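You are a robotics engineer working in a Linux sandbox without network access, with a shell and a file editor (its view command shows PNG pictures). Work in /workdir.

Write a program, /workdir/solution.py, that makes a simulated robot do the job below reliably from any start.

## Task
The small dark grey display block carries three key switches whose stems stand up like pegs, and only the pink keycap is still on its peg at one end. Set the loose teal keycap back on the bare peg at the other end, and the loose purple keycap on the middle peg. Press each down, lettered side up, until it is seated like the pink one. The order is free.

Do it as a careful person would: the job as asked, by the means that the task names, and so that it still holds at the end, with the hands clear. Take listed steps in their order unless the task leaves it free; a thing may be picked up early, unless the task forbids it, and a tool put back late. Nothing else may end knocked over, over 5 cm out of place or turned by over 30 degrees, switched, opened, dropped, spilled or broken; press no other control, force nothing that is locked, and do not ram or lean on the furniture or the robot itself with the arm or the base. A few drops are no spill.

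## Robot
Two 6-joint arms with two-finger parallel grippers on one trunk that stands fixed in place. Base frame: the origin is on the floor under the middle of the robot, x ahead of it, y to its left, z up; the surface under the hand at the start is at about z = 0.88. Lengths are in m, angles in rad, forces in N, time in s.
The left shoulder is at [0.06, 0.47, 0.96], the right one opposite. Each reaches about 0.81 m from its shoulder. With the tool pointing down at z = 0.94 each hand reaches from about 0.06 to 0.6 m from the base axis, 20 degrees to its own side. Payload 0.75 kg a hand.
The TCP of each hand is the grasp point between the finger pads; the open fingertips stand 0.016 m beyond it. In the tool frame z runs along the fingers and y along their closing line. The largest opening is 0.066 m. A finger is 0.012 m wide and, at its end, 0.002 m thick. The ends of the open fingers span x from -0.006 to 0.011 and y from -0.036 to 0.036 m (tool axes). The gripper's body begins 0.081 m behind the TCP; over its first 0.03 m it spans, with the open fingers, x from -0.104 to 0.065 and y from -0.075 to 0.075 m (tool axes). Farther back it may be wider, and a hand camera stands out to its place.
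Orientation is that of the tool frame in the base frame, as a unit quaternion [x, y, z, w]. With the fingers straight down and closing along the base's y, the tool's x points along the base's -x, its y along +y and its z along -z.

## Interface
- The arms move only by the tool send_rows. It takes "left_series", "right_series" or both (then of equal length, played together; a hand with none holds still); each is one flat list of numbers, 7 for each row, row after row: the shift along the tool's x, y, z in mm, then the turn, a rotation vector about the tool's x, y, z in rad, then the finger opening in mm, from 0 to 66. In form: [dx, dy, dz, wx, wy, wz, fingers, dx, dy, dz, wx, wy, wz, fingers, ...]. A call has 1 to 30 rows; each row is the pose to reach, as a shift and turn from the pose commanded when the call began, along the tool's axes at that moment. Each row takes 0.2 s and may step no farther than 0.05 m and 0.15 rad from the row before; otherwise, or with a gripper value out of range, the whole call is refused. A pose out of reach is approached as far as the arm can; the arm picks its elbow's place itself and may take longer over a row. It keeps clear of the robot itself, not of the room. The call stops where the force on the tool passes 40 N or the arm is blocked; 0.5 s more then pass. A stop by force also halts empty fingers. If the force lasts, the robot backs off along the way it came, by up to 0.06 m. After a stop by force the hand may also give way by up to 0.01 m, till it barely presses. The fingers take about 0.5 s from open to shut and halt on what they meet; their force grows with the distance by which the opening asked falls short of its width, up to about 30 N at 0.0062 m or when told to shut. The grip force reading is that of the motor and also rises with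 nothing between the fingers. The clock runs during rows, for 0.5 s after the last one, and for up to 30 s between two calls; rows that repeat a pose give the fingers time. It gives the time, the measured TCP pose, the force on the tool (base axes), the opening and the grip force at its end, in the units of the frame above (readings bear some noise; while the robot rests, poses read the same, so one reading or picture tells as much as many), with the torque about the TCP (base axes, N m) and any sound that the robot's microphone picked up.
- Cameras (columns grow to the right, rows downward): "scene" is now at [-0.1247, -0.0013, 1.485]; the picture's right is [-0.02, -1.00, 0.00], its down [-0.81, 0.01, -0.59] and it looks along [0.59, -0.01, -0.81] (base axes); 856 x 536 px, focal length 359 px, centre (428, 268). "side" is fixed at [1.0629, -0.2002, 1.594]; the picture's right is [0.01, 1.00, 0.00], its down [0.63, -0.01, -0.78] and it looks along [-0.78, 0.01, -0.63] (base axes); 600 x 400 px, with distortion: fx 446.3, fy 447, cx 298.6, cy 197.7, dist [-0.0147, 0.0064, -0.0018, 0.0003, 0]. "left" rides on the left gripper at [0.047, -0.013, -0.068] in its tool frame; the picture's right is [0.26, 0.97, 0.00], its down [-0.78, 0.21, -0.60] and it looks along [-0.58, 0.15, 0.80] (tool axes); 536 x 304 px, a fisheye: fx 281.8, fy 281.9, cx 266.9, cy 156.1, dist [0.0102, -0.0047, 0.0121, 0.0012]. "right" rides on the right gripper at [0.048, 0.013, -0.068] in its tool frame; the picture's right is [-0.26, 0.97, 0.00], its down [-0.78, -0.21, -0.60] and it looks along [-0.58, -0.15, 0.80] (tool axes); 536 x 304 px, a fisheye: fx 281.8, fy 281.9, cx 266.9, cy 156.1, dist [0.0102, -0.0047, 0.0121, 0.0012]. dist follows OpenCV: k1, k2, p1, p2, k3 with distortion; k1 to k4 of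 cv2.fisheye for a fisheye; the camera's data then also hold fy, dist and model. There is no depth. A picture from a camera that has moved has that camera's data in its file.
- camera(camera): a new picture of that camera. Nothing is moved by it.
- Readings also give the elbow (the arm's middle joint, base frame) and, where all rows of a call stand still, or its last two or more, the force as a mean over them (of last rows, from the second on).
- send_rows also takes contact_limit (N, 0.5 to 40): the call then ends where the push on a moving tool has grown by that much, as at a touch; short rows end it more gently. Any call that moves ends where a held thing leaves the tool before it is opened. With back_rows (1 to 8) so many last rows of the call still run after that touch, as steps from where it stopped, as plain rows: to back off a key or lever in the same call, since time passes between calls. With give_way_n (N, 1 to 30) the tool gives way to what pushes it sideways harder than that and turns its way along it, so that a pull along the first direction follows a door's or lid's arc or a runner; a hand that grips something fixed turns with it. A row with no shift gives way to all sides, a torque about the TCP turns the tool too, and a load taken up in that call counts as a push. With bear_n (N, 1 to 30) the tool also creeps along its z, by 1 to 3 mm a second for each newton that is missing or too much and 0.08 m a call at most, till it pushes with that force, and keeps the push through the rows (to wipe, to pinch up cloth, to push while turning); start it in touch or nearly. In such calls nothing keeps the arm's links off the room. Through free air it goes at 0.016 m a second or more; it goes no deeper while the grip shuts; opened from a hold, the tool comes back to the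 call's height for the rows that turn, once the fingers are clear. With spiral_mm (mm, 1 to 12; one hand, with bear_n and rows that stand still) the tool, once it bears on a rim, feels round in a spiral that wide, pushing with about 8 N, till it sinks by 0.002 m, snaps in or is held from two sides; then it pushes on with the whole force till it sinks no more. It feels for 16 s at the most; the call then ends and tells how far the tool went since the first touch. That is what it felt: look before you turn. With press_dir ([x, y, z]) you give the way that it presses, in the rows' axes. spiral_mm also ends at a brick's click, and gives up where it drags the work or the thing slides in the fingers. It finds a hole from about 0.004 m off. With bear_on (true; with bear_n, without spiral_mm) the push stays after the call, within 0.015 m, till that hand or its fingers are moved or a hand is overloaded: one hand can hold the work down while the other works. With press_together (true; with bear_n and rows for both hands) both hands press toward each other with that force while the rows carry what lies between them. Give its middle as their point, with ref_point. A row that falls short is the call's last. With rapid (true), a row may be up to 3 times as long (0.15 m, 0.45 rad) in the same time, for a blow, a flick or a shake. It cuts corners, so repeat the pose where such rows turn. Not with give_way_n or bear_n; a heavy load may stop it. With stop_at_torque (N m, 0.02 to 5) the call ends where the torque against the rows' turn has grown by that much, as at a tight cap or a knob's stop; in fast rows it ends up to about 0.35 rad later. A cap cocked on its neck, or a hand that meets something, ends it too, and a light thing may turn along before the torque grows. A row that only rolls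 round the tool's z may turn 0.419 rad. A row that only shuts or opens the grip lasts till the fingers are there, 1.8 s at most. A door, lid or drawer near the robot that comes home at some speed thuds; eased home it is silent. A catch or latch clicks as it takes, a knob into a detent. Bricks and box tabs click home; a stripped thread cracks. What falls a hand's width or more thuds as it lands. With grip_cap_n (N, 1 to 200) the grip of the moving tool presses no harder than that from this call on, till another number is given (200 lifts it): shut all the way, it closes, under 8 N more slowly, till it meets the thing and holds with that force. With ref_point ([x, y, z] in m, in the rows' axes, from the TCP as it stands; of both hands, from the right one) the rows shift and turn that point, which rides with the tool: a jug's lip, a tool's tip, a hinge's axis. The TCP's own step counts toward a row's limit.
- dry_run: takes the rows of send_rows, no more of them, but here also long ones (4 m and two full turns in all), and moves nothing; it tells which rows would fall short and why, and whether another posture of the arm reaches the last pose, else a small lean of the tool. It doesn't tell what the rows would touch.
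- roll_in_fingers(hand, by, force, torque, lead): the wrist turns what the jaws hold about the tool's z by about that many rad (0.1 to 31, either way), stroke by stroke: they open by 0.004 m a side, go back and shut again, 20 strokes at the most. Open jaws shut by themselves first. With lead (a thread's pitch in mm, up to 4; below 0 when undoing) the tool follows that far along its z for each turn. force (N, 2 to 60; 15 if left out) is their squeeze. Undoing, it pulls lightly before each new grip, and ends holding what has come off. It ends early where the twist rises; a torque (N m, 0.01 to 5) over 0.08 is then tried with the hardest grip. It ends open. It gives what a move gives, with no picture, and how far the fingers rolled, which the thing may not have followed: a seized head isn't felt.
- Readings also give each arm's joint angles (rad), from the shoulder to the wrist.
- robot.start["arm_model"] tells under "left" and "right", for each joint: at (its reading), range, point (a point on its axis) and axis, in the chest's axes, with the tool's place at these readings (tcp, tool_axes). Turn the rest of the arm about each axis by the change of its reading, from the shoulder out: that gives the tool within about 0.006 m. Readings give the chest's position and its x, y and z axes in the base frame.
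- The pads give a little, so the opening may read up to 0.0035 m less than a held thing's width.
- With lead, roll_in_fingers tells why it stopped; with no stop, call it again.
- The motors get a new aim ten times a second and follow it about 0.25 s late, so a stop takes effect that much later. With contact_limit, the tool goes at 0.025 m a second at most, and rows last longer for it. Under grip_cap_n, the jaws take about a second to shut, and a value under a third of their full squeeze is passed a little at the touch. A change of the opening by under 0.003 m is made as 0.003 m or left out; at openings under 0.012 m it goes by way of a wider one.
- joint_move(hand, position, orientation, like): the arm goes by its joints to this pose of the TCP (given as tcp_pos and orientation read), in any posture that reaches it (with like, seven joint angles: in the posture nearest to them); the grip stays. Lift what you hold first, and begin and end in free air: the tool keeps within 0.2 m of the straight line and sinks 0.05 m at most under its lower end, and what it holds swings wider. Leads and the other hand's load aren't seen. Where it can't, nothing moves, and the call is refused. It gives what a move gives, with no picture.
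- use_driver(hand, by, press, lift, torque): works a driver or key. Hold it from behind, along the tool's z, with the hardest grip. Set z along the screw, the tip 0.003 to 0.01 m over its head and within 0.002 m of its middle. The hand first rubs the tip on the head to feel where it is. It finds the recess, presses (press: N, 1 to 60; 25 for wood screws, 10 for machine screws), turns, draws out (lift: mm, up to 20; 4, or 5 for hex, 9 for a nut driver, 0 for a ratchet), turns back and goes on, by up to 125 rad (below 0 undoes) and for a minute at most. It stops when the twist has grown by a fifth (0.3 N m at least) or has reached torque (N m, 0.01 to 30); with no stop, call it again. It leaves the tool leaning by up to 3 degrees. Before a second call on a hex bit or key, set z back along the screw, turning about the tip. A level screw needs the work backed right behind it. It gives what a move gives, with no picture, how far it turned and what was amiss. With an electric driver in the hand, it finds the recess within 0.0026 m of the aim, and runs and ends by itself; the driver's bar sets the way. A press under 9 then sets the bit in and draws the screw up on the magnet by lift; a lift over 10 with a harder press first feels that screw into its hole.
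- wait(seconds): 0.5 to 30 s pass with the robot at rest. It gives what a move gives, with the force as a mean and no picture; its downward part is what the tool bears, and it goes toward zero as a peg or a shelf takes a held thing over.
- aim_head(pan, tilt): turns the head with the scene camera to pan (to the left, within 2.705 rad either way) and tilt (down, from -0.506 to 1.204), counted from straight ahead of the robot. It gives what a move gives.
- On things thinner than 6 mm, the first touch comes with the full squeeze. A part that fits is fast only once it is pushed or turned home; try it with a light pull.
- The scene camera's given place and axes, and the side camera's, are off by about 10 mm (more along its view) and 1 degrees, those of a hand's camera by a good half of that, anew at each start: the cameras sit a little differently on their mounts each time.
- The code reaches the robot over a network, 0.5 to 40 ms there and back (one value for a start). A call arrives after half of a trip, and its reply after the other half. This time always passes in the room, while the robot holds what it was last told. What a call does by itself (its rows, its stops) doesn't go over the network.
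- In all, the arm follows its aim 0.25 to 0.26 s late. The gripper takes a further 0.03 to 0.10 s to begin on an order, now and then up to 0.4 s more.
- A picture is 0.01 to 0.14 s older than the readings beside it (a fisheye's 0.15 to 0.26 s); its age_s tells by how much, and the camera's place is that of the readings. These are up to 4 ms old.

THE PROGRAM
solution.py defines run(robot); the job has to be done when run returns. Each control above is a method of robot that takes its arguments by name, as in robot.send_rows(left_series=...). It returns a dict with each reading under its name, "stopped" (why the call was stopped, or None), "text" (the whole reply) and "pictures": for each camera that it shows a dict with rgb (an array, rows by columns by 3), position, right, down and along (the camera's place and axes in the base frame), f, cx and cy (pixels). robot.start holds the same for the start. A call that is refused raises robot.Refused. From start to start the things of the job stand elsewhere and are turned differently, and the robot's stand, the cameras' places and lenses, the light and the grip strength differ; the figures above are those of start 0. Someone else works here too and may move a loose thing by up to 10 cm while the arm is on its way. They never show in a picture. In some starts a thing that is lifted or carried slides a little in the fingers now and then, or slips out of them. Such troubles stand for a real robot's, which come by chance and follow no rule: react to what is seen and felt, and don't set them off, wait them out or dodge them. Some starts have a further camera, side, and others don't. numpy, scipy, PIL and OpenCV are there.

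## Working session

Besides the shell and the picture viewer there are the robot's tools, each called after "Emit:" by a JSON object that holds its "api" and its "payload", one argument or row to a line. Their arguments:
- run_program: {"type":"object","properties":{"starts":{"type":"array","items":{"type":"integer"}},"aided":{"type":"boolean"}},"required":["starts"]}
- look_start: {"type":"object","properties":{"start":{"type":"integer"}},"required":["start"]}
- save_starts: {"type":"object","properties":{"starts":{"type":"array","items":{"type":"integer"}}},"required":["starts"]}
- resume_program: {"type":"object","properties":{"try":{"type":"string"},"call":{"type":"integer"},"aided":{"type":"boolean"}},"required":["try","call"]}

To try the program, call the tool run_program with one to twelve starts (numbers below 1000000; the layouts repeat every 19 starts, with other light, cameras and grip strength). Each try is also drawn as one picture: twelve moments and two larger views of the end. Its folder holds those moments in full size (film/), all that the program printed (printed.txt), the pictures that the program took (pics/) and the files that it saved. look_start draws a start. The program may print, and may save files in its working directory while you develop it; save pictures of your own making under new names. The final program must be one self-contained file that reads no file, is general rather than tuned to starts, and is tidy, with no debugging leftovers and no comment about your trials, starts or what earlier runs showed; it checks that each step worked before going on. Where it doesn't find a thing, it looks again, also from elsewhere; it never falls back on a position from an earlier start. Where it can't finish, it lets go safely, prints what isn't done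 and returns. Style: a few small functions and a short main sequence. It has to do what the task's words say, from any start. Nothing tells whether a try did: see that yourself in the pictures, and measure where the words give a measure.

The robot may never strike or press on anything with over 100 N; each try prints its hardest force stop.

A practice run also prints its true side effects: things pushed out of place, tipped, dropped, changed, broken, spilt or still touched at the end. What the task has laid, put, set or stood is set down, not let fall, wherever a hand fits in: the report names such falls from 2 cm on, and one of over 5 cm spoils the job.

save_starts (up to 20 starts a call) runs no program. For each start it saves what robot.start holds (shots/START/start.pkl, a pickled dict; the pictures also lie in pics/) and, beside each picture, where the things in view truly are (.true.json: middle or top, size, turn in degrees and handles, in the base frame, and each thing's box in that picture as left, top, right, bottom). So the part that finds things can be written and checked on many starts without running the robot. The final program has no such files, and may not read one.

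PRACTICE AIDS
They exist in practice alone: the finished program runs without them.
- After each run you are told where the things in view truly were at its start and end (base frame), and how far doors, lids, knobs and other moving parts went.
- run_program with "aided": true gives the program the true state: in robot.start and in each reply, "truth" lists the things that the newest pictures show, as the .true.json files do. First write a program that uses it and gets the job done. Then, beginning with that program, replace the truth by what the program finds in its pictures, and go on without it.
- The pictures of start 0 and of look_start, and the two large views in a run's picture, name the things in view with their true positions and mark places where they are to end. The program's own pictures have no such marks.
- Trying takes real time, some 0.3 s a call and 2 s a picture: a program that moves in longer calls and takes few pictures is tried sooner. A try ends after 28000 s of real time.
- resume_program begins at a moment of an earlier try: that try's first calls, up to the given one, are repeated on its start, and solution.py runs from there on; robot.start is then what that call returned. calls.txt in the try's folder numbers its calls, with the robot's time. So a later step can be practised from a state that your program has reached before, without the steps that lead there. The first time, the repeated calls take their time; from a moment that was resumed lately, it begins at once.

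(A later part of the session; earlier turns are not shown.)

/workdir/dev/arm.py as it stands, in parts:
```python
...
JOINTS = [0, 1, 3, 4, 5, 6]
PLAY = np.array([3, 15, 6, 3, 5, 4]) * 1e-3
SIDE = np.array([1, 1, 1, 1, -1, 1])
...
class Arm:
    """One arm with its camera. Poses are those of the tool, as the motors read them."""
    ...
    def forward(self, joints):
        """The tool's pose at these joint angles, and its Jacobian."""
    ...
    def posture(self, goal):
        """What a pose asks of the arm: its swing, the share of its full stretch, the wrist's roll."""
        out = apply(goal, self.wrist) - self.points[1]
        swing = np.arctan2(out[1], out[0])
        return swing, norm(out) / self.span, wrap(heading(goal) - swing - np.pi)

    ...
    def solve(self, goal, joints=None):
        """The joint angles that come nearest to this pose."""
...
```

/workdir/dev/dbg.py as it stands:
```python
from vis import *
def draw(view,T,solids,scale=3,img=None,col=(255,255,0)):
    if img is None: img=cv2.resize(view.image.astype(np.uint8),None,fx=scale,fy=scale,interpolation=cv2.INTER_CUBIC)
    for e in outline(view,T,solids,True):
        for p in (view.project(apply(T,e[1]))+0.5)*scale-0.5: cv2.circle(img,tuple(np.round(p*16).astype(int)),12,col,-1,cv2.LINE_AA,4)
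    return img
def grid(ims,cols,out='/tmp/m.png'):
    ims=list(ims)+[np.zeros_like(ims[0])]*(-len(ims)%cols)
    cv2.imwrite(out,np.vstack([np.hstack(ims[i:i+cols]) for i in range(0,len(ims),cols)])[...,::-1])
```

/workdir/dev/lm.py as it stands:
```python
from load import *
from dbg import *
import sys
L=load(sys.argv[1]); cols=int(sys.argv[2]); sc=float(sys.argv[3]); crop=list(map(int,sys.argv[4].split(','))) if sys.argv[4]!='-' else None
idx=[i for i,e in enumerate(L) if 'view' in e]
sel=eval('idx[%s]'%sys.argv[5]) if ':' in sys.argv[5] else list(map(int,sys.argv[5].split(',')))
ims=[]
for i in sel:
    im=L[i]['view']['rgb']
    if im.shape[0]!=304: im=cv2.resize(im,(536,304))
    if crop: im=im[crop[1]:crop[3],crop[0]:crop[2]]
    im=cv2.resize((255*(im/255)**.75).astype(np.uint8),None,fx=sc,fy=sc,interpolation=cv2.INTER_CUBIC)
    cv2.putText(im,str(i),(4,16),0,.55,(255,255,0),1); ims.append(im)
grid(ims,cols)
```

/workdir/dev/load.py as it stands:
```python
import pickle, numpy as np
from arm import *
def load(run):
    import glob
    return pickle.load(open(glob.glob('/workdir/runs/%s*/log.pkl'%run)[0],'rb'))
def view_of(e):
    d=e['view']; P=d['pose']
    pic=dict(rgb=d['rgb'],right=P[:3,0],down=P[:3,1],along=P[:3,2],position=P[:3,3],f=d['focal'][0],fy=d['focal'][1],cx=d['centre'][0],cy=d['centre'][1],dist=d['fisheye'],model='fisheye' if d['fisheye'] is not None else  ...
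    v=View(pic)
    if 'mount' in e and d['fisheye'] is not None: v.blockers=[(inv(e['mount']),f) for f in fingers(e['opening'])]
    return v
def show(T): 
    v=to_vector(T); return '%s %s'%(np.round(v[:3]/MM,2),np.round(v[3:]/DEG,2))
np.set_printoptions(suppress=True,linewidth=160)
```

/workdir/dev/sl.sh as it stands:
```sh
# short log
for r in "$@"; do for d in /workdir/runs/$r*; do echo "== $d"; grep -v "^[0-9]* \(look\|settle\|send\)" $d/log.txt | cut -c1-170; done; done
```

```bash
cd /workdir/dev && sh sl.sh 014_start1 014_start0 014_start3
```

```text
== /workdir/runs/014_start1
2 calibrate {agree: 1.0, off: [-6.07, -0.11, 5.06]}
5 calibrate {agree: 1.0, off: [-1.92, 2.73, 1.05]}
6 survey {block: [0.31, 0.07, 0.88, 0.0, -0.0, -1.36], caps: {teal: [0.385, 0.16], purple: [0.369, -0.057]}}
9 cap {agree: 0.95, v: [402.87, 153.97, 879.72, 2.21, 0.1, 0.66]}
10 plan {side: left, cost: 0.39, lean: 0.0, yaws: [0.67, 12.0], to: [300.1, 102.25, 906.9]}
15 cap {agree: 0.95, v: [402.03, 152.82, 879.41, 2.18, 1.23, 0.79]}
16 miss {miss: [-0.68, 3.0, 41.33, -0.1, -1.23, 0.05]}
26 cap {agree: 0.93, v: [401.31, 151.36, 879.59, 2.4, 1.31, 0.81]}
27 miss {miss: [0.84, 1.82, 11.87, -0.18, -0.25, 0.36]}
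31 cap {agree: 0.97, v: [401.09, 151.21, 879.74, 2.6, 0.81, 1.07]}
32 miss {miss: [0.14, 0.46, 0.33, -0.27, 0.7, -0.46]}
37 held {like: 0.98, op: 14.2, d: [-0.2, 0.0, 0.0, -0.67, 0.41, 0.1]}
41 held {like: 0.98, op: 14.2, d: [-0.33, 0.01, 0.0, -0.57, 1.11, -0.44]}
42 sight {agree: 0.8, miss: [-14.56, 11.81, 19.89, -0.3, 1.97, 0.7], b: [322.93, 62.83, 876.58]}
46 held {like: 0.98, op: 14.2, d: [-0.32, -0.0, 0.0, -0.67, 1.11, 0.54]}
47 sight {agree: 0.82, miss: [1.35, 1.42, 7.01, -0.59, -0.62, 1.15], b: [322.06, 62.21, 877.38]}
57 held {like: 0.98, op: 14.2, d: [-0.28, 0.0, -0.0, -0.64, 0.77, 0.21]}
58 sight {agree: 0.79, miss: [-0.83, -0.3, 3.74, 0.72, -0.36, 0.93], b: [322.92, 62.28, 876.99]}
66 held {like: 0.98, op: 14.2, d: [-0.31, 0.0, -0.0, -0.61, 0.95, 0.12]}
67 sight {agree: 0.8, miss: [-0.65, -0.03, 3.26, -0.67, 0.06, 0.47], b: [323.11, 62.86, 877.26]}
77 held {like: 0.98, op: 14.2, d: [-0.31, -0.0, -0.0, -0.61, 0.96, 0.19]}
78 sight {agree: 0.81, miss: [-0.59, -0.18, 3.84, 0.51, 0.05, 0.72], b: [323.92, 63.41, 877.03]}
81 held {like: 0.98, op: 14.2, d: [-0.33, 0.0, 0.01, -1.06, 3.18, 0.45]}
82 sight {agree: 0.77, miss: [-0.51, 0.04, 0.93, 0.06, 2.36, 0.85], b: [323.89, 63.62, 877.07]}
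83 pressed {offset: [0.0, 0.0], heard: snap}
91 survey {block: [0.31, 0.07, 0.88, 0.0, -0.0, -1.36], caps: {purple: [0.37, -0.058]}}
94 cap {agree: 0.92, v: [379.5, -70.41, 879.68, -0.15, 0.72, 0.79]}
95 plan {side: right, cost: 3.62, lean: 16.0, yaws: [90.79, 102.0], to: [307.8, 71.99, 906.9]}
100 cap {agree: 0.91, v: [378.96, -70.27, 878.9, 3.27, -0.15, 91.08]}
101 miss {miss: [2.45, 2.85, 42.26, -1.47, 2.17, -0.44]}
109 cap {agree: 0.68, v: [378.72, -69.26, 877.58, 4.53, 1.02, 92.34]}
110 trouble {what: it was not seen lying flat where it had been}
== /workdir/runs/014_start0
2 calibrate {agree: 1.0, off: [-2.51, 0.86, 7.24]}
5 calibrate {agree: 1.0, off: [-1.91, -4.29, -6.89]}
6 survey {block: [0.5, 0.05, 0.88, -0.0, -0.0, -1.47], caps: {teal: [0.468, 0.207], purple: [0.445, -0.013]}}
9 cap {agree: 0.94, v: [453.58, 211.94, 876.7, 5.09, 1.53, -4.41]}
10 plan {side: left, cost: 2.2, lean: 12.0, yaws: [-4.33, 6.0], to: [491.98, 78.42, 906.9]}
15 cap {agree: 0.91, v: [454.79, 207.73, 879.11, 6.21, 0.18, -4.42]}
16 miss {miss: [-0.85, 8.94, 39.92, -1.42, 1.04, 0.05]}
26 cap {agree: 0.91, v: [453.98, 203.62, 880.89, 6.01, -1.68, -4.89]}
27 miss {miss: [2.11, 6.39, 8.92, 0.1, 1.75, 0.43]}
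31 cap {agree: 0.97, v: [453.64, 201.46, 881.34, 6.12, -2.43, -4.97]}
32 miss {miss: [0.42, 2.46, -0.51, -0.28, 0.73, 0.13]}
42 cap {agree: 0.95, v: [453.96, 201.61, 881.66, 6.86, -2.54, -4.46]}
43 miss {miss: [1.77, -0.77, 0.8, -0.97, -0.09, -0.36]}
53 cap {agree: 0.95, v: [454.25, 201.24, 881.53, 6.34, -2.85, -5.05]}
54 miss {miss: [-2.33, 1.72, -1.65, 0.53, 0.74, 0.62]}
58 cap {agree: 0.97, v: [454.09, 201.32, 881.32, 6.09, -2.72, -4.91]}
59 miss {miss: [0.35, -0.03, -0.41, 0.16, -0.22, -0.15]}
64 held {like: 0.94, op: 15.0, d: [0.96, 0.04, 0.06, -1.73, 2.36, 0.05]}
68 held {like: 0.94, op: 15.0, d: [0.69, 0.04, 0.08, -0.96, 3.11, -0.08]}
69 sight {agree: 0.86, miss: [9.33, 5.15, 17.58, -4.14, 3.84, 4.54], b: [485.61, 46.6, 876.02]}
75 held {like: 0.95, op: 15.0, d: [0.97, 0.01, 0.05, -1.1, 1.47, 0.52]}
76 sight {agree: 0.79, miss: [-0.22, 2.4, 5.22, -0.1, -0.69, 0.6], b: [485.8, 44.49, 878.61]}
86 held {like: 0.95, op: 14.7, d: [0.66, 0.04, -0.43, -0.46, 2.03, -0.27]}
87 sight {agree: 0.83, miss: [-0.57, 0.47, 1.49, 1.04, 0.53, 0.46], b: [486.29, 44.01, 878.45]}
97 held {like: 0.95, op: 14.5, d: [0.85, 0.08, -0.74, -0.7, 2.85, -1.05]}
98 sight {agree: 0.81, miss: [-1.78, -3.51, 4.04, -0.16, 0.51, 0.22], b: [487.58, 47.46, 878.68]}
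104 held {like: 0.97, op: 14.5, d: [0.52, 0.02, -0.78, -1.6, 1.95, 0.36]}
105 sight {agree: 0.8, miss: [-2.24, -0.59, 4.02, -0.97, -0.81, 3.0], b: [488.89, 47.9, 878.37]}
115 held {like: 0.95, op: 14.3, d: [0.73, 0.06, -1.1, -1.72, 2.13, -0.42]}
116 sight {agree: 0.82, miss: [-2.69, -3.77, 5.45, -0.34, -0.03, 0.24], b: [490.61, 50.75, 879.0]}
126 held {like: 0.95, op: 14.3, d: [0.54, 0.05, -1.08, -1.66, 3.12, -0.17]}
127 sight {agree: 0.8, miss: [-2.04, -2.45, 2.88, -0.25, 1.11, 0.82], b: [491.13, 51.52, 878.48]}
137 held {like: 0.94, op: 14.3, d: [0.64, 0.04, -1.1, -1.43, 2.25, -0.12]}
138 sight {agree: 0.8, miss: [0.38, -0.71, 3.61, 0.11, -0.91, -0.11], b: [490.87, 51.58, 878.48]}
141 held {like: 0.92, op: 14.5, d: [0.59, 0.05, -0.76, -2.64, 3.64, -0.14]}
142 sight {agree: 0.8, miss: [-0.14, 0.14, -0.08, -0.72, 0.39, 0.27], b: [491.4, 50.92, 878.67]}
143 pressed {offset: [0.0, 0.0], heard: snap}
151 survey {block: [0.5, 0.05, 0.88, -0.0, 0.0, -1.52], caps: {purple: [0.445, -0.013]}}
154 cap {agree: 0.96, v: [427.25, -20.07, 882.18, 1.46, -0.15, 93.0]}
155 plan {side: left, cost: 5.35, lean: 20.0, yaws: [-87.01, 3.0], to: [499.21, 53.34, 906.9]}
161 cap {agree: 0.92, v: [436.99, -13.58, 870.23, 3.81, 2.16, -94.77]}
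162 miss {miss: [3.96, -6.42, 50.83, -1.89, -2.68, 8.46]}
168 cap {agree: 0.74, v: [433.3, -17.33, 868.62, 6.95, 2.8, -94.16]}
169 miss {miss: [-4.82, 4.66, 12.45, -1.35, -2.49, -0.57]}
179 cap {agree: 0.7, v: [434.13, -18.97, 870.23, 5.27, 2.88, -96.02]}
180 trouble {what: it was not seen lying flat where it had been}
== /workdir/runs/014_start3
2 calibrate {agree: 1.0, off: [-5.58, -7.77, 1.6]}
5 calibrate {agree: 1.0, off: [-1.74, -3.14, -7.54]}
6 survey {block: [0.31, -0.0, 0.88, 0.0, 0.0, -2.83], caps: {purple: [0.379, -0.071], teal: [0.401, 0.147]}}
9 cap {agree: 0.93, v: [402.88, 158.04, 884.47, 1.83, 1.19, -3.64]}
10 plan {side: left, cost: 0.11, lean: 0.0, yaws: [-3.62, -72.0], to: [342.6, 5.97, 906.9]}
14 cap {agree: 0.94, v: [402.16, 157.96, 882.74, 3.17, 1.47, -3.5]}
15 miss {miss: [0.52, 2.91, 45.14, -1.65, -0.65, -0.41]}
25 cap {agree: 0.84, v: [402.12, 155.75, 882.87, 2.92, 1.75, -3.32]}
26 miss {miss: [0.49, 1.75, 11.5, 0.18, -0.41, -0.27]}
30 cap {agree: 0.89, v: [401.9, 155.09, 883.04, 4.62, 0.88, -3.51]}
31 miss {miss: [0.1, 0.46, -0.27, -1.76, 1.05, -0.07]}
36 held {like: 0.95, op: 15.6, d: [-0.38, 0.01, 0.0, -3.66, 0.27, 0.11]}
40 held {like: 0.28, op: 0.0, d: [2.21, 0.09, -25.98, -31.58, 2.8, 0.29]}
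41 trouble {what: it is not in the fingers as it should be}
```

```bash
cd /workdir/dev && sed -n 30,45p ../runs/014_start3/log.txt | cut -c1-250; sed -n 68,145p ../runs/014_start0/log.txt | grep -v "look\|held" | cut -c1-200; python3 lm.py 014_start1 2 1.6 - 93,99,108,81
```

```text
29 look 
30 cap {agree: 0.89, v: [401.9, 155.09, 883.04, 4.62, 0.88, -3.51]}
31 miss {miss: [0.1, 0.46, -0.27, -1.76, 1.05, -0.07]}
32 send l t30.3 p[408.1, 154.1, 900.3] lag[-0.1, -1.2, -2.2] F[4.2, -4.8, 1.4] op16.1 g3.7  {grip_cap_n: 5}
33 send l t31.5 p[408.0, 154.2, 900.2] lag[-0.2, -1.1, -2.3] F[4.7, -4.4, 1.0] op15.6 g8.3  {grip_cap_n: 10}
34 send l t32.6 p[408.0, 154.2, 900.2] lag[-0.2, -1.1, -2.3] F[0.7, -0.5, -0.2] op15.6 g12.6  {grip_cap_n: 15}
35 look 
36 held {like: 0.95, op: 15.6, d: [-0.38, 0.01, 0.0, -3.66, 0.27, 0.11]}
37 send l t34.3 p[408.1, 155.5, 939.1] lag[-1.5, 0.3, -16.0] F[0.3, 0.5, -8.6] op15.6 g12.8  
38 send l t36.5 p[386.7, 102.8, 952.5] lag[42.4, 102.6, 12.9] F[3.3, -3.6, 0.0] op0.0 g0.1 stopped in row 7 (left hand): the held thing left the tool; the commanded pose is now the measured one {stopped in row 7 (left hand): the held thing left the t
39 look 
40 held {like: 0.28, op: 0.0, d: [2.21, 0.09, -25.98, -31.58, 2.8, 0.29]}
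41 trouble {what: it is not in the fingers as it should be}
69 sight {agree: 0.86, miss: [9.33, 5.15, 17.58, -4.14, 3.84, 4.54], b: [485.61, 46.6, 876.02]}
70 send l t62.3 p[485.9, 72.8, 929.7] lag[-0.3, -0.5, -7.8] F[-1.1, 0.1, -0.8] op15.0 g14.1  
71 settle {miss: [1.31, 0.23, -5.13], turn: [-0.49, -0.02, 0.28], bias: [1.65, 3.63, 7.12, 2.21, -5.14, 4.0]}
72 send l t64.3 p[484.3, 73.0, 934.0] lag[-1.0, -0.2, -7.1] F[-11.0, 13.9, -5.1] op15.0 g13.7  
73 settle {miss: [-0.29, 0.43, -0.83], turn: [-0.28, 0.34, 0.15], bias: [2.04, -0.5, 13.42, 0.97, -12.36, 7.04]}
76 sight {agree: 0.79, miss: [-0.22, 2.4, 5.22, -0.1, -0.69, 0.6], b: [485.8, 44.49, 878.61]}
77 send l t67.2 p[483.1, 70.2, 935.7] lag[-2.6, -0.9, -3.2] F[-15.7, 17.6, -5.5] op15.0 g13.7  
78 settle {miss: [-1.64, -0.59, 3.71], turn: [0.39, -0.14, -0.12], bias: [0.64, 7.99, 6.27, -0.67, -9.33, 4.83]}
79 send l t68.9 p[486.4, 71.0, 934.5] lag[-0.4, -0.5, -1.8] F[10.3, -11.9, 5.0] op15.0 g13.8  
80 settle {miss: [1.66, 0.21, 2.51], turn: [0.39, -0.26, -0.12], bias: [2.66, 10.82, 6.62, -1.65, -6.14, 6.26]}
81 send l t70.6 p[486.1, 70.9, 930.6] lag[0.4, -0.4, -3.9] F[-5.2, 8.5, -2.2] op14.7 g13.6  
82 settle {miss: [1.36, 0.11, -1.39], turn: [-0.29, 0.09, -0.0], bias: [3.49, 2.92, 18.06, -0.29, -12.67, 7.93]}
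83 send l t72.6 p[485.6, 70.8, 930.6] lag[0.9, -0.5, -4.9] F[8.7, -10.0, 4.3] op14.7 g13.4  
84 settle {miss: [0.86, 0.01, -1.39], turn: [-0.33, -0.01, -0.24], bias: [3.36, -3.24, 25.97, 2.39, -17.31, 5.21]}
87 sight {agree: 0.83, miss: [-0.57, 0.47, 1.49, 1.04, 0.53, 0.46], b: [486.29, 44.01, 878.45]}
88 send l t75.5 p[484.4, 69.3, 931.2] lag[-0.6, -2.0, -5.5] F[-3.6, 4.6, -2.3] op14.7 g13.2  
89 settle {miss: [-1.36, -1.39, -1.09], turn: [0.09, 0.14, 0.17], bias: [1.63, -4.32, 25.88, 0.56, -17.01, 5.56]}
90 send l t77.5 p[485.0, 71.4, 931.8] lag[-0.9, -0.8, -5.7] F[-5.9, 7.4, -3.0] op14.5 g12.9  
91 settle {miss: [-0.76, 0.71, -0.49], turn: [0.09, 0.14, 0.17], bias: [2.2, -0.45, 17.98, -1.4, -13.32, 7.29]}
92 send l t79.4 p[486.3, 71.2, 932.9] lag[-0.2, -0.5, -4.9] F[-1.8, 1.3, 0.3] op14.5 g12.5  
93 settle {miss: [0.54, 0.51, 0.61], turn: [0.05, -0.07, -0.07], bias: [3.07, 0.93, 16.74, -1.27, -12.14, 7.34]}
94 send l t81.2 p[485.5, 70.4, 933.1] lag[-0.6, -1.0, -4.3] F[-6.7, 6.6, -2.1] op14.5 g12.6  
95 settle {miss: [-0.26, -0.29, 0.81], turn: [0.07, -0.08, 0.05], bias: [2.56, 2.24, 16.08, -1.08, -11.67, 7.6]}
98 sight {agree: 0.81, miss: [-1.78, -3.51, 4.04, -0.16, 0.51, 0.22], b: [487.58, 47.46, 878.68]}
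99 send l t84.0 p[486.3, 75.2, 931.8] lag[-1.5, 0.2, -5.5] F[7.3, -10.4, 2.9] op14.5 g13.9  
100 settle {miss: [-1.03, 1.15, -1.0], turn: [-0.31, 0.25, -0.05], bias: [2.41, 2.81, 13.02, -0.81, -14.21, 5.99]}
101 send l t86.0 p[487.1, 74.0, 933.0] lag[-1.4, -0.2, -5.0] F[-12.3, 15.3, -5.8] op14.5 g15.0  
102 settle {miss: [-0.23, -0.05, 0.2], turn: [-0.09, -0.09, -0.11], bias: [1.61, 3.19, 12.48, 0.86, -14.38, 3.62]}
105 sight {agree: 0.8, miss: [-2.24, -0.59, 4.02, -0.97, -0.81, 3.0], b: [488.89, 47.9, 878.37]}
106 send l t88.7 p[490.2, 73.6, 934.5] lag[-1.1, -0.6, -3.2] F[-10.2, 12.7, -2.9] op14.5 g14.4  
107 settle {miss: [0.28, -0.42, 1.96], turn: [0.36, -0.18, -0.08], bias: [2.09, 6.71, 10.43, -0.72, -10.96, 3.74]}
108 send l t90.5 p[490.4, 73.3, 932.0] lag[-0.7, -1.1, -4.3] F[12.2, -14.0, 4.4] op14.3 g14.3  
109 settle {miss: [0.48, -0.72, -0.54], turn: [0.02, -0.06, -0.02], bias: [1.85, 3.86, 14.36, -0.43, -11.38, 3.54]}
110 send l t92.4 p[491.4, 76.6, 931.3] lag[0.6, 1.7, -5.4] F[-13.1, 15.9, -6.3] op14.3 g14.6  
111 settle {miss: [1.48, 2.58, -1.24], turn: [-0.67, 0.08, -0.02], bias: [3.62, -0.1, 18.33, 4.36, -17.43, 4.36]}
112 send l t94.4 p[488.7, 73.1, 934.0] lag[-1.0, -0.1, -3.5] F[-16.8, 19.9, -6.0] op14.3 g15.0  
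113 settle {miss: [-1.22, -0.92, 1.46], turn: [0.15, 0.07, -0.03], bias: [2.35, 1.25, 19.53, 2.53, -19.55, 3.71]}
116 sight {agree: 0.82, miss: [-2.69, -3.77, 5.45, -0.34, -0.03, 0.24], b: [490.61, 50.75, 879.0]}
117 send l t97.2 p[491.9, 75.0, 934.5] lag[-0.9, -1.4, -3.0] F[-8.7, 10.2, -3.0] op14.3 g15.1  
118 settle {miss: [-0.18, -1.64, 0.97], turn: [0.34, -0.1, 0.22], bias: [1.55, 1.1, 22.2, 0.5, -18.43, 6.61]}
119 send l t99.0 p[492.9, 75.8, 931.8] lag[0.0, -1.8, -5.0] F[12.9, -14.2, 4.5] op14.3 g14.8  
120 settle {miss: [0.82, -0.84, -1.73], turn: [0.19, -0.08, 0.01], bias: [1.95, -1.12, 22.29, -0.38, -13.94, 6.59]}
121 send l t100.9 p[494.2, 79.3, 930.5] lag[1.9, 1.1, -7.5] F[8.0, -7.3, 2.6] op14.3 g14.9  
122 settle {miss: [2.12, 2.66, -3.03], turn: [-0.41, -0.05, -0.13], bias: [4.76, -2.64, 17.49, 3.52, -10.23, 5.28]}
123 send l t103.1 p[490.7, 75.3, 933.2] lag[-0.1, -1.0, -6.9] F[11.9, -14.2, 5.1] op14.3 g14.9  
124 settle {miss: [-1.38, -1.34, -0.33], turn: [0.13, 0.26, 0.27], bias: [3.49, -4.4, 20.75, 0.2, -13.2, 8.21]}
127 sight {agree: 0.8, miss: [-2.04, -2.45, 2.88, -0.25, 1.11, 0.82], b: [491.13, 51.52, 878.48]}
128 send l t106.0 p[492.4, 77.5, 934.5] lag[-0.2, -0.4, -5.4] F[9.7, -11.2, 3.7] op14.3 g14.4  
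129 settle {miss: [-0.57, 0.22, 1.4], turn: [0.17, 0.01, -0.08], bias: [3.68, -0.51, 17.01, -1.37, -11.89, 7.66]}
130 send l t107.8 p[492.0, 77.7, 932.9] lag[-1.0, -0.1, -6.1] F[-11.1, 11.7, -5.8] op14.3 g14.3  
131 settle {miss: [-0.97, 0.42, -0.2], turn: [-0.18, -0.09, -0.04], bias: [2.32, 2.51, 10.52, 1.3, -9.74, 4.47]}
132 send l t109.7 p[493.3, 76.0, 936.7] lag[-0.4, -1.5, -2.4] F[4.5, -5.3, 2.6] op14.3 g14.6  
133 settle {miss: [0.33, -1.28, 3.6], turn: [0.41, -0.12, -0.01], bias: [2.48, 3.23, 17.71, -1.61, -12.66, 7.3]}
134 send l t111.5 p[492.5, 76.6, 933.2] lag[-1.0, -1.8, -3.4] F[-7.1, 7.6, -2.7] op14.3 g13.9  
135 settle {miss: [-0.47, -0.68, 0.1], turn: [0.07, 0.0, 0.05], bias: [1.7, 3.14, 18.18, -2.22, -12.67, 7.36]}
138 sight {agree: 0.8, miss: [0.38, -0.71, 3.61, 0.11, -0.91, -0.11], b: [490.87, 51.58, 878.48]}
139 send l t116.0 p[493.6, 77.0, 929.6] lag[4.4, -6.1, 36.9] F[10.9, -13.5, 28.3] op14.5 g15.4  {heard: snap}
142 sight {agree: 0.8, miss: [-0.14, 0.14, -0.08, -0.72, 0.39, 0.27], b: [491.4, 50.92, 878.67]}
143 pressed {offset: [0.0, 0.0], heard: snap}
144 send l t118.7 p[493.4, 76.6, 929.4] lag[-1.0, -2.0, -3.6] F[-1.2, 0.1, 0.4] op14.5 g15.4  Traceback (most recent call last):
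  File "/workdir/dev/lm.py", line 9, in <module>
    im=L[i]['view']['rgb']
       ~~~~^^^^^^^^
KeyError: 'view'
```

```bash
cd /workdir/dev && cat > t16.py <<'E'
from load import *
import sys,pickle
for run in sys.argv[1:]:
    L=load(run); st=run.split('start')[1]
    class R: start=pickle.load(open('/workdir/shots/%s/start.pkl'%st,'rb'))
    arms={s:Arm(R,s) for s in('left','right')}
    print(run)
    for i,e in enumerate(L):
        if e['tag']=='settle':
            a=arms[e['side']]; raw=np.array(e['reply'][e['side']+'_joint angles'])
            q=a.solve(e['aim'],e['joints'])+SIDE*PLAY
            print(i,e['side'][0],np.round((q-e['joints'])*1000,1),'raw-model',np.round((raw[JOINTS]-e['joints'])*1000,0),raw, np.round(a.posture(e['tool'])[1],3))
E
python3 t16.py 014_start0 014_start1 | cut -c1-200
```

```text
014_start0
18 l [  3.3  14.9   5.1  -5.5 -11.3   5.3] raw-model [ 1. -1.  0. -0.  0.  1.] [ 0.67   0.4    0.     1.52  -0.216  1.119  0.67 ] 0.789
20 l [ -0.3  12.9   7.2  -4.1 -11.3   6.5] raw-model [ 1. -0.  1. -2. -2.  2.] [ 0.674  0.41   0.     1.518 -0.225  1.112  0.67 ] 0.79
22 l [ 0.4  9.7 12.8 -2.2 -9.3  7.4] raw-model [ 0. -0.  0. -1. -1.  1.] [ 0.67   0.414  0.     1.513 -0.227  1.11   0.67 ] 0.791
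24 l [ 2.9  9.8 10.6 -1.9 -8.1  7. ] raw-model [-0. -0.  1. -0. -1.  0.] [ 0.667  0.412  0.     1.52  -0.225  1.11   0.67 ] 0.789
29 l [  3.4   9.5  12.6  -1.7 -10.1   6.5] raw-model [ 0. -1.  2.  1. -1. -1.] [ 0.684  0.412  0.     1.559 -0.251  1.049  0.7  ] 0.777
34 l [ 1.8  8.4 11.1 -2.9 -4.7  5.5] raw-model [ 0. -1.  1. -0. -2. -1.] [ 0.695  0.41   0.     1.566 -0.264  1.033  0.714] 0.775
36 l [  2.3  10.8   2.6  -2.7 -10.7   4.3] raw-model [-0. -0.  1. -0. -3.  0.] [ 0.693  0.407  0.     1.574 -0.265  1.042  0.716] 0.772
38 l [ 0.4 14.   6.1 -1.4 -8.   5.4] raw-model [-0.  1.  1.  1. -1.  0.] [ 0.695  0.407  0.     1.564 -0.265  1.038  0.714] 0.776
40 l [  3.1  10.9  14.5  -4.4 -11.6   6.2] raw-model [-0.  1. -0. -2. -1.  1.] [ 0.691  0.412  0.     1.555 -0.264  1.042  0.714] 0.778
45 l [ 5.3 12.   8.1 -4.3 -3.7  8. ] raw-model [ 0.  1.  0. -1. -2.  1.] [ 0.696  0.415  0.     1.559 -0.278  1.045  0.73 ] 0.777
47 l [ 2.7 13.4  6.8 -3.2 -9.1  7.9] raw-model [-0.  1.  2.  0. -3. -1.] [ 0.7    0.414  0.     1.559 -0.279  1.054  0.73 ] 0.777
49 l [-0.3  9.  11.8  1.  -7.9  0.4] raw-model [-0.  0.  1.  2. -2. -2.] [ 0.702  0.419  0.     1.552 -0.281  1.051  0.737] 0.779
51 l [ 1.9 12.   3.3 -3.8 -8.1  2.9] raw-model [ 0. -1. -0.  1. -2.  0.] [ 0.698  0.412  0.     1.562 -0.274  1.052  0.731] 0.776
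56 l [ 1.7 12.3  3.4 -1.6 -4.7  2.6] raw-model [-0. -0. -0.  1. -0.  0.] [ 0.696  0.408  0.     1.567 -0.274  1.033  0.721] 0.774
71 l [ 1.7  0.   8.4  4.  -4.9  4.6] raw-model [-1. -0.  1.  0. -0. -1.] [ 0.857  0.812  0.     0.775 -0.319  1.454  0.883] 0.959
73 l [  2.2  -2.3  16.1   0.4 -15.5   8.3] raw-model [ 2. -1.  4. -0. -3.  1.] [ 0.859  0.805  0.     0.773 -0.312  1.463  0.883] 0.959
78 l [ 0.  11.6  3.2 -1.4 -8.   3.9] raw-model [ 1. -1.  2. -0. -2.  0.] [ 0.859  0.81   0.     0.754 -0.3    1.473  0.869] 0.962
80 l [ 3.5 12.   6.8 -2.1 -4.8  6.9] raw-model [-0.  0. -3.  1.  2.  0.] [ 0.853  0.82   0.     0.738 -0.3    1.477  0.864] 0.963
82 l [  3.8  -0.5  23.    0.3 -15.5   8.7] raw-model [ 0. -1.  1. -1. -2.  1.] [ 0.855  0.834  0.     0.726 -0.305  1.487  0.864] 0.965
84 l [  3.3  -5.9  29.4   3.5 -19.3   4. ] raw-model [ 1. -3.  5.  1. -4.  1.] [ 0.857  0.829  0.     0.735 -0.305  1.482  0.871] 0.965
89 l [  0.9  -4.8  25.8  -0.2 -16.9   5.7] raw-model [ 0. -1.  2.  1. -1.  0.] [ 0.857  0.805  0.     0.78  -0.297  1.442  0.869] 0.958
91 l [  2.4   1.2  14.6  -2.2 -11.7   8. ] raw-model [-0.  0. -2. -2.  2.  0.] [ 0.853  0.799  0.     0.787 -0.3    1.44   0.867] 0.956
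93 l [  3.4   1.5  16.2  -1.2 -11.6   7.4] raw-model [-1.  1. -2.  1.  1. -0.] [ 0.852  0.803  0.     0.777 -0.3    1.443  0.869] 0.958
95 l [  2.3   2.8  15.8  -1.  -11.5   7.7] raw-model [ 0.  0. -1.  1.  2.  0.] [ 0.855  0.803  0.     0.777 -0.3    1.445  0.869] 0.958
100 l [  2.3   3.1  11.7  -0.7 -15.3   5.3] raw-model [ 1. -1.  3.  1. -4.  2.] [ 0.852  0.787  0.     0.813 -0.309  1.424  0.871] 0.953
102 l [  1.3   3.4  12.2   1.6 -14.5   2.6] raw-model [ 0.  0. -1.  1. -2. -1.] [ 0.852  0.789  0.     0.806 -0.311  1.422  0.869] 0.954
107 l [ 2.3  8.2  9.6 -1.4 -9.5  3.8] raw-model [ 0.  1. -1.  0. -0.  0.] [ 0.845  0.806  0.     0.768 -0.3    1.445  0.801] 0.959
109 l [  1.7   2.6  16.   -0.3 -11.6   3.5] raw-model [ 0. -1.  3. -1. -2. -0.] [ 0.846  0.813  0.     0.763 -0.304  1.449  0.801] 0.96
111 l [  4.4  -1.8  20.    6.4 -20.    4.7] raw-model [ 0. -3.  4.  2. -2. -1.] [ 0.843  0.813  0.     0.764 -0.307  1.457  0.799] 0.961
113 l [  1.8   1.8  20.    1.8 -20.5   3.4] raw-model [ 1.  2. -1. -0.  1. -1.] [ 0.848  0.81   0.     0.763 -0.3    1.454  0.801] 0.96
118 l [  1.2   1.   23.3  -0.4 -17.9   7.8] raw-model [-0. -1.  1.  0. -1. -1.] [ 0.841  0.808  0.     0.763 -0.3    1.449  0.785] 0.96
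120 l [  2.1  -2.1  22.3  -0.8 -12.    6.6] raw-model [ 1. -2.  5. -0. -3.  1.] [ 0.84   0.81   0.     0.77  -0.302  1.442  0.791] 0.96
122 l [ 6.  -3.3 15.4  5.2 -8.6  4.7] raw-model [ 0. -1.  3. -0. -3. -1.] [ 0.836  0.81   0.     0.775 -0.309  1.443  0.791] 0.959
124 l [  2.9  -5.2  22.1  -1.2 -14.5   9.5] raw-model [-1. -1.  3.  0. -2. -1.] [ 0.841  0.81   0.     0.764 -0.298  1.454  0.785] 0.96
129 l [  3.8   1.2  15.4  -2.  -11.3   7.4] raw-model [ 1.  1. -1. -1.  1. -0.] [ 0.841  0.787  0.     0.806 -0.312  1.417  0.778] 0.954
131 l [ 1.7  3.8  7.7  2.4 -8.8  3.1] raw-model [ 0. -0.  2. -1. -1. -0.] [ 0.843  0.787  0.     0.813 -0.318  1.414  0.782] 0.953
133 l [  2.5   3.5  20.8  -2.9 -13.9   8.5] raw-model [ 0.  0. -0.  2. -1.  2.] [ 0.841  0.791  0.     0.791 -0.307  1.422  0.775] 0.956
135 l [  1.4   3.1  18.4  -2.5 -12.7   7.4] raw-model [-1.  0. -2. -0.  3. -0.] [ 0.841  0.792  0.     0.799 -0.312  1.421  0.777] 0.955
164 l [  1.6   2.8  19.    5.7 -16.9   2.1] raw-model [-0. -1.  3.  0. -2. -3.] [ 0.852  0.916  0.     0.658  0.188  1.367 -0.824] 0.974
166 l [  0.9  -0.6  24.    4.7 -17.    3. ] raw-model [ 0. -2.  4. -0. -3. -0.] [ 0.853  0.918  0.     0.654  0.194  1.363 -0.826] 0.974
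171 l [ -0.5  -1.9  29.    5.2 -19.2  -5.3] raw-model [ 2. -1.  3. -1. -3.  0.] [ 0.883  0.939  0.     0.651  0.138  1.349 -0.782] 0.975
173 l [  2.2  -3.7  34.    2.6 -19.8  -2.7] raw-model [ 1. -1.  1. -2. -0. -0.] [ 0.878  0.939  0.     0.649  0.14   1.351 -0.791] 0.975
175 l [  7.4   6.4  17.7  10.6 -16.3  -3.5] raw-model [ 0. -1.  3.  1. -1. -1.] [ 0.874  0.927  0.     0.672  0.133  1.346 -0.791] 0.972
177 l [  3.2   8.3  19.    6.5 -13.8  -1.7] raw-model [ 1. -1.  2. -1. -0.  0.] [ 0.883  0.932  0.     0.66   0.141  1.346 -0.792] 0.974
014_start1
18 l [ 2.4 11.2  3.9  1.  -9.   3.8] raw-model [-1.  1. -1.  1.  0. -1.] [ 0.747  0.478  0.     1.386 -0.01   1.319  0.763] 0.828
20 l [ 1.5  9.1  6.2 -0.4 -8.5  5.2] raw-model [ 1. -1.  1. -1. -2.  1.] [ 0.749  0.483  0.     1.384 -0.012  1.314  0.763] 0.829
22 l [ 4.5  7.3  9.1 -1.7 -6.1 11.7] raw-model [ 1.  1. -1. -1.  1.  0.] [ 0.745  0.487  0.     1.381 -0.012  1.314  0.757] 0.829
24 l [ 2.5  7.5 10.   1.2 -8.6  3.7] raw-model [-1. -1.  1. -1. -1.  1.] [ 0.747  0.483  0.     1.384 -0.016  1.316  0.771] 0.829
29 l [ 3.6  7.2 12.1 -1.6 -9.8 10.9] raw-model [-0. -1. -0.  1.  2. -0.] [ 0.75   0.501  0.     1.395 -0.012  1.292  0.763] 0.826
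44 l [ 0.5  6.8  9.5  7.6 -8.7 -4.9] raw-model [-0. -0.  0.  1.  1. -1.] [ 0.983  0.393  0.     1.459 -0.044  1.297  1.204] 0.807
49 l [ 1.3 10.8  5.9  3.8 -7.1 -2.6] raw-model [ 0. -1.  2. -1. -1. -0.] [ 0.984  0.403  0.     1.454 -0.038  1.302  1.185] 0.809
51 l [  1.7   8.4  11.1   3.9 -10.4   6.4] raw-model [ 1. -1.  1. -2. -0.  1.] [ 0.984  0.408  0.     1.445 -0.04   1.307  1.176] 0.812
53 l [ 3.3  8.9  7.7  4.7 -4.9  5. ] raw-model [ 1. -1. -0.  1.  0.  1.] [ 0.983  0.407  0.     1.45  -0.038  1.3    1.183] 0.81
55 l [ 2.3  5.7 11.8  7.9 -9.5  1. ] raw-model [ 0. -1.  2. -0. -2.  0.] [ 0.984  0.41   0.     1.447 -0.042  1.306  1.187] 0.811
60 l [ 3.7  7.6  8.8  4.4 -8.3  4. ] raw-model [-0. -1.  1. -1. -1.  1.] [ 0.976  0.401  0.     1.461 -0.03   1.288  1.161] 0.807
62 l [ 2.   8.3  8.7  4.4 -8.3  0.4] raw-model [ 0. -1.  2.  0. -2.  1.] [ 0.979  0.401  0.     1.461 -0.03   1.288  1.166] 0.807
64 l [ 2.7  9.3  8.9  3.9 -9.3  1.9] raw-model [-0. -1.  1. -1. -1.  1.] [ 0.977  0.401  0.     1.459 -0.031  1.29   1.162] 0.807
69 l [  0.7   7.6  11.9   5.5 -12.2   0.7] raw-model [-1.  0.  0.  1.  0. -3.] [ 0.979  0.41   0.     1.445 -0.037  1.306  1.155] 0.811
71 l [  3.9   5.6  11.1   6.5 -10.1   4.3] raw-model [ 0. -1.  2.  1. -2. -0.] [ 0.976  0.41   0.     1.449 -0.037  1.3    1.154] 0.811
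73 l [ 1.2 10.4  5.3  5.4 -2.1  2.6] raw-model [ 0.  1. -1. -1.  3. -1.] [ 0.981  0.405  0.     1.452 -0.037  1.297  1.157] 0.809
75 l [ 3.2  8.1  9.2  5.2 -7.9  3.5] raw-model [-0.  0. -0.  1.  0. -2.] [ 0.977  0.41   0.     1.445 -0.035  1.306  1.155] 0.811
103 r [ 4.1 18.3  3.8  2.6 -8.4  4.7] raw-model [-0.  0. -3. -1.  2.  1.] [ 0.803  0.456  0.     1.438  0.284  1.052 -0.902] 0.812
105 r [ 3.3 12.1 10.   2.5 -7.7  0.6] raw-model [-0.  1. -2.  1.  2. -1.] [ 0.805  0.473  0.     1.431  0.286  1.049 -0.899] 0.815
107 r [ 4.8 12.   7.2 -1.1 -5.7  5.1] raw-model [-0.  0. -2.  1.  1.  1.] [ 0.803  0.471  0.     1.438  0.29   1.045 -0.904] 0.813
```

```bash
cd /workdir/dev && python3 lm.py 014_start1 2 1.6 - 93,99,108,80
```

```text
(no output)
```

View /tmp/m.png

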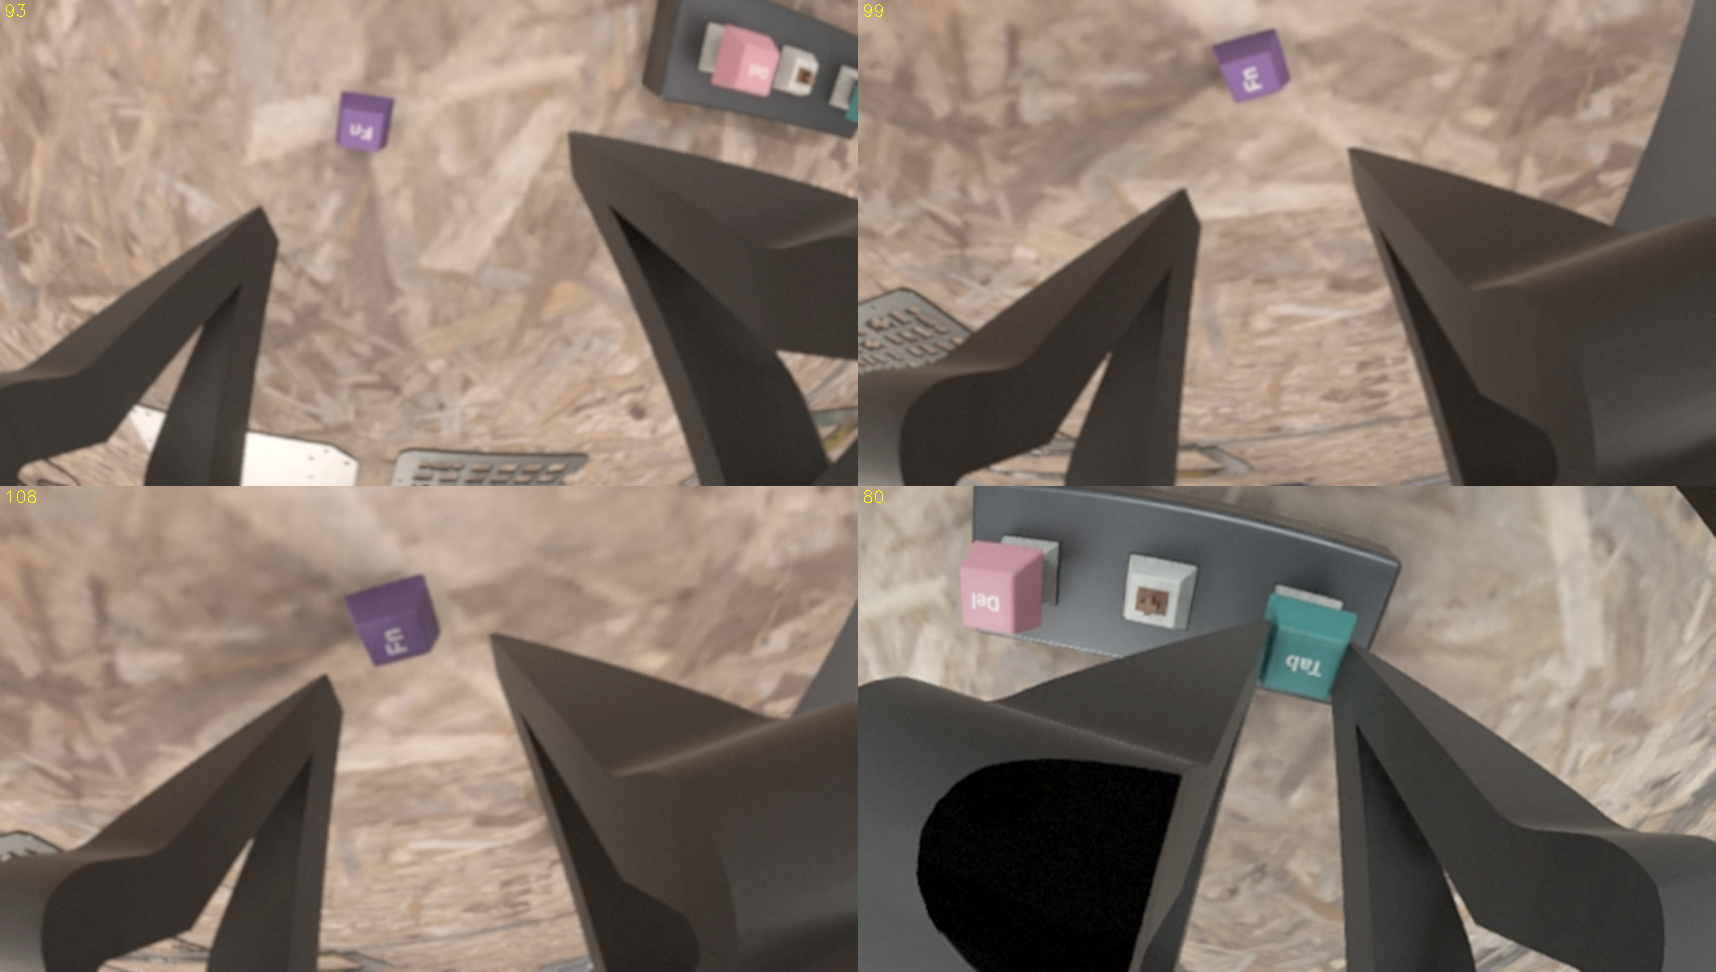

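```bash
cd /workdir/dev && cat > t17.py <<'E'
from load import *
import sys,pickle
for run in sys.argv[1:]:
    L=load(run); st=run.split('start')[1]
    class R: start=pickle.load(open('/workdir/shots/%s/start.pkl'%st,'rb'))
    arms={s:Arm(R,s) for s in('left','right')}
    print(run); X=[];Y=[]
    for i,e in enumerate(L):
        if e['tag']=='settle' and e['side']=='left':
            s=e['side'];a=arms[s]; r=e['reply']
            q=a.solve(e['aim'],e['joints']); J=a.forward(e['joints'])[1]
            tau=J.T@np.r_[r[s+'_ft_force'],r[s+'_moment']]
            X.append(q-e['joints']);Y.append(tau)
            print(i,np.round(X[-1]*1000,1),np.round(tau,2))
    X=np.array(X);Y=np.array(Y)
    for j in range(6):
        p=np.polyfit(X[:,j],Y[:,j],1); print(j,p,np.std(Y[:,j]),np.std(Y[:,j]-np.polyval(p,X[:,j])))
E
python3 t17.py 014_start0 | cut -c1-200; head -c 1500 e3.py; ls -t | head -20
```

```text
014_start0
18 [ 0.3 -0.1 -0.9 -8.5 -6.3  1.3] [-0.96  2.26  5.52  0.08  2.88 -0.04]
20 [-3.3 -2.1  1.2 -7.1 -6.3  2.5] [-0.11  1.49  3.59  0.3   1.77 -0.  ]
22 [-2.6 -5.3  6.8 -5.2 -4.3  3.4] [-0.43 -0.01  0.36 -0.01  0.16  0.05]
24 [-0.1 -5.2  4.6 -4.9 -3.1  3. ] [-0.55 -0.52 -0.24 -0.16 -0.02  0.02]
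29 [ 0.4 -5.5  6.6 -4.7 -5.1  2.5] [-0.14  0.13  0.29 -0.08 -0.06 -0.01]
34 [-1.2 -6.6  5.1 -5.9  0.3  1.5] [ 0.65 -1.65 -3.61 -0.21 -1.68 -0.03]
36 [-0.7 -4.2 -3.4 -5.7 -5.7  0.3] [-0.15  0.8   1.56  0.07  0.74 -0.02]
38 [-2.6 -1.   0.1 -4.4 -3.   1.4] [-0.11 -0.15 -0.12  0.04 -0.21  0.03]
40 [ 0.1 -4.1  8.5 -7.4 -6.6  2.2] [ 0.67 -1.44 -2.46 -0.14 -0.98 -0.03]
45 [ 2.3 -3.   2.1 -7.3  1.3  4. ] [ 0.19 -1.21 -2.62 -0.18 -1.41  0.  ]
47 [-0.3 -1.6  0.8 -6.2 -4.1  3.9] [-0.62  0.32  1.21  0.03  0.53  0.04]
49 [-3.3 -6.   5.8 -2.  -2.9 -3.6] [-0.06 -0.99 -2.36 -0.24 -1.34 -0.  ]
51 [-1.1 -3.  -2.7 -6.8 -3.1 -1.1] [-0.51  1.6   3.95  0.23  1.95 -0.01]
56 [-1.3 -2.7 -2.6 -4.6  0.3 -1.4] [ 0.48 -0.5  -1.48 -0.09 -0.69 -0.04]
71 [ -1.3 -15.    2.4   1.    0.1   0.6] [ 0.44  0.31  0.24  0.16 -0.01  0.  ]
73 [ -0.8 -17.3  10.1  -2.6 -10.5   4.3] [-1.45  3.08  4.68  0.27  3.29  0.03]
78 [-3.  -3.4 -2.8 -4.4 -3.  -0.1] [-1.13  3.48  5.91  0.41  4.52  0.05]
80 [ 0.5 -3.   0.8 -5.1  0.2  2.9] [ 0.89 -3.02 -4.26 -0.19 -2.94 -0.01]
82 [  0.8 -15.5  17.   -2.7 -10.5   4.7] [-1.44  1.26  2.23 -0.1   1.68 -0.  ]
84 [  0.3 -20.9  23.4   0.5 -14.3   0. ] [ 0.73 -2.71 -3.67 -0.17 -2.53  0.  ]
89 [ -2.1 -19.8  19.8  -3.2 -11.9   1.7] [-0.43  1.21  1.57  0.18  0.9   0.02]
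91 [ -0.6 -13.8   8.6  -5.2  -6.7   4. ] [-0.69  1.7   2.5   0.16  1.62  0.  ]
93 [  0.4 -13.5  10.2  -4.2  -6.6   3.4] [ 0.15 -0.09  0.35  0.19  0.45  0.01]
95 [ -0.7 -12.2   9.8  -4.   -6.5   3.7] [-0.11  1.39  2.41  0.36  1.82  0.02]
100 [ -0.7 -11.9   5.7  -3.7 -10.3   1.3] [ 1.48 -1.79 -3.19  0.11 -2.33 -0.  ]
102 [ -1.7 -11.6   6.2  -1.4  -9.5  -1.4] [-1.56  3.56  5.4   0.22  3.69  0.  ]
107 [-0.7 -6.8  3.6 -4.4 -4.5 -0.2] [-1.42  1.97  3.9   0.04  3.17  0.04]
109 [ -1.3 -12.4  10.   -3.3  -6.6  -0.5] [ 1.07 -2.81 -4.69 -0.2  -3.49  0.03]
111 [  1.4 -16.8  14.    3.4 -15.    0.7] [-1.63  3.94  5.64  0.25  3.9   0.03]
113 [ -1.2 -13.2  14.   -1.2 -15.5  -0.6] [-1.79  3.86  6.58  0.25  4.99  0.02]
118 [ -1.8 -14.   17.3  -3.4 -12.9   3.8] [-0.89  1.73  3.15  0.22  2.36  0.04]
120 [ -0.9 -17.1  16.3  -3.8  -7.    2.6] [ 0.99 -2.88 -4.85 -0.19 -3.62 -0.  ]
122 [  3.  -18.3   9.4   2.2  -3.6   0.7] [ 0.08 -1.82 -2.91 -0.4  -2.19 -0.04]
124 [ -0.1 -20.2  16.1  -4.2  -9.5   5.5] [ 1.34 -3.21 -4.92 -0.08 -3.53  0.02]
129 [  0.8 -13.8   9.4  -5.   -6.3   3.4] [ 0.96 -2.19 -3.76 -0.16 -2.69 -0.03]
131 [ -1.3 -11.2   1.7  -0.6  -3.8  -0.9] [-0.65  3.41  4.67  0.46  2.94  0.07]
133 [ -0.5 -11.5  14.8  -5.9  -8.9   4.5] [ 0.43 -1.57 -2.08 -0.06 -1.31  0.06]
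135 [ -1.6 -11.9  12.4  -5.5  -7.7   3.4] [-0.41  1.53  2.59  0.29  1.8   0.03]
164 [ -1.4 -12.2  13.    2.7 -11.9  -1.9] [ 0.58  2.4   3.98 -0.21  3.2  -0.05]
166 [ -2.1 -15.6  18.    1.7 -12.   -1. ] [ 0.97  1.85  3.   -0.03  2.36 -0.01]
171 [ -3.5 -16.9  23.    2.2 -14.2  -9.3] [-0.27 -1.07 -1.27 -0.09 -1.02 -0.03]
173 [ -0.8 -18.7  28.   -0.4 -14.8  -6.7] [ 0.15 -0.99 -0.6   0.01 -0.09  0.01]
175 [  4.4  -8.6  11.7   7.6 -11.3  -7.5] [ 0.17  4.54  6.72 -0.2   5.08  0.03]
177 [ 0.2 -6.7 13.   3.5 -8.8 -5.7] [-0.8  -3.39 -4.02 -0.01 -2.64 -0.04]
0 [47.90555726 -0.10107898] 0.8414468009655933 0.838042662420137
1 [22.07121321  0.54160029] 2.172152378898348 2.1681264558974713
2 [-71.25176416   1.28697508] 3.500009991062314 3.458182693758872
3 [-8.07089844  0.00134999] 0.20158163558236408 0.19962653998334148
4 [-150.13177422   -0.58861794] 2.421341860081039 2.3250252199988206
5 [2.30393635 0.00375983] 0.029603784651090686 0.02860535048131113
def run(robot):
    for side,y in (('left',.25),('right',-.25)):
        a=Arm(robot,side)
        a.go([0.36,y,0.97],down(0),hold=3)
        for g in (66,44,28,16,5):
            a.go(a.cp,grip=g,tag='g',hold=3); a.look('fing %s %g'%(side,a.r[side+'_opening']))
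    save()
t17.py
t16.py
plan.py
job.py
x5.py
t15.py
devlog.py
sl.sh
b.sh
t14.py
vis.py
arm.py
t13.py
t12.py
t9.py
find.py
x4.py
t11.py
t10.py
x3.py
```

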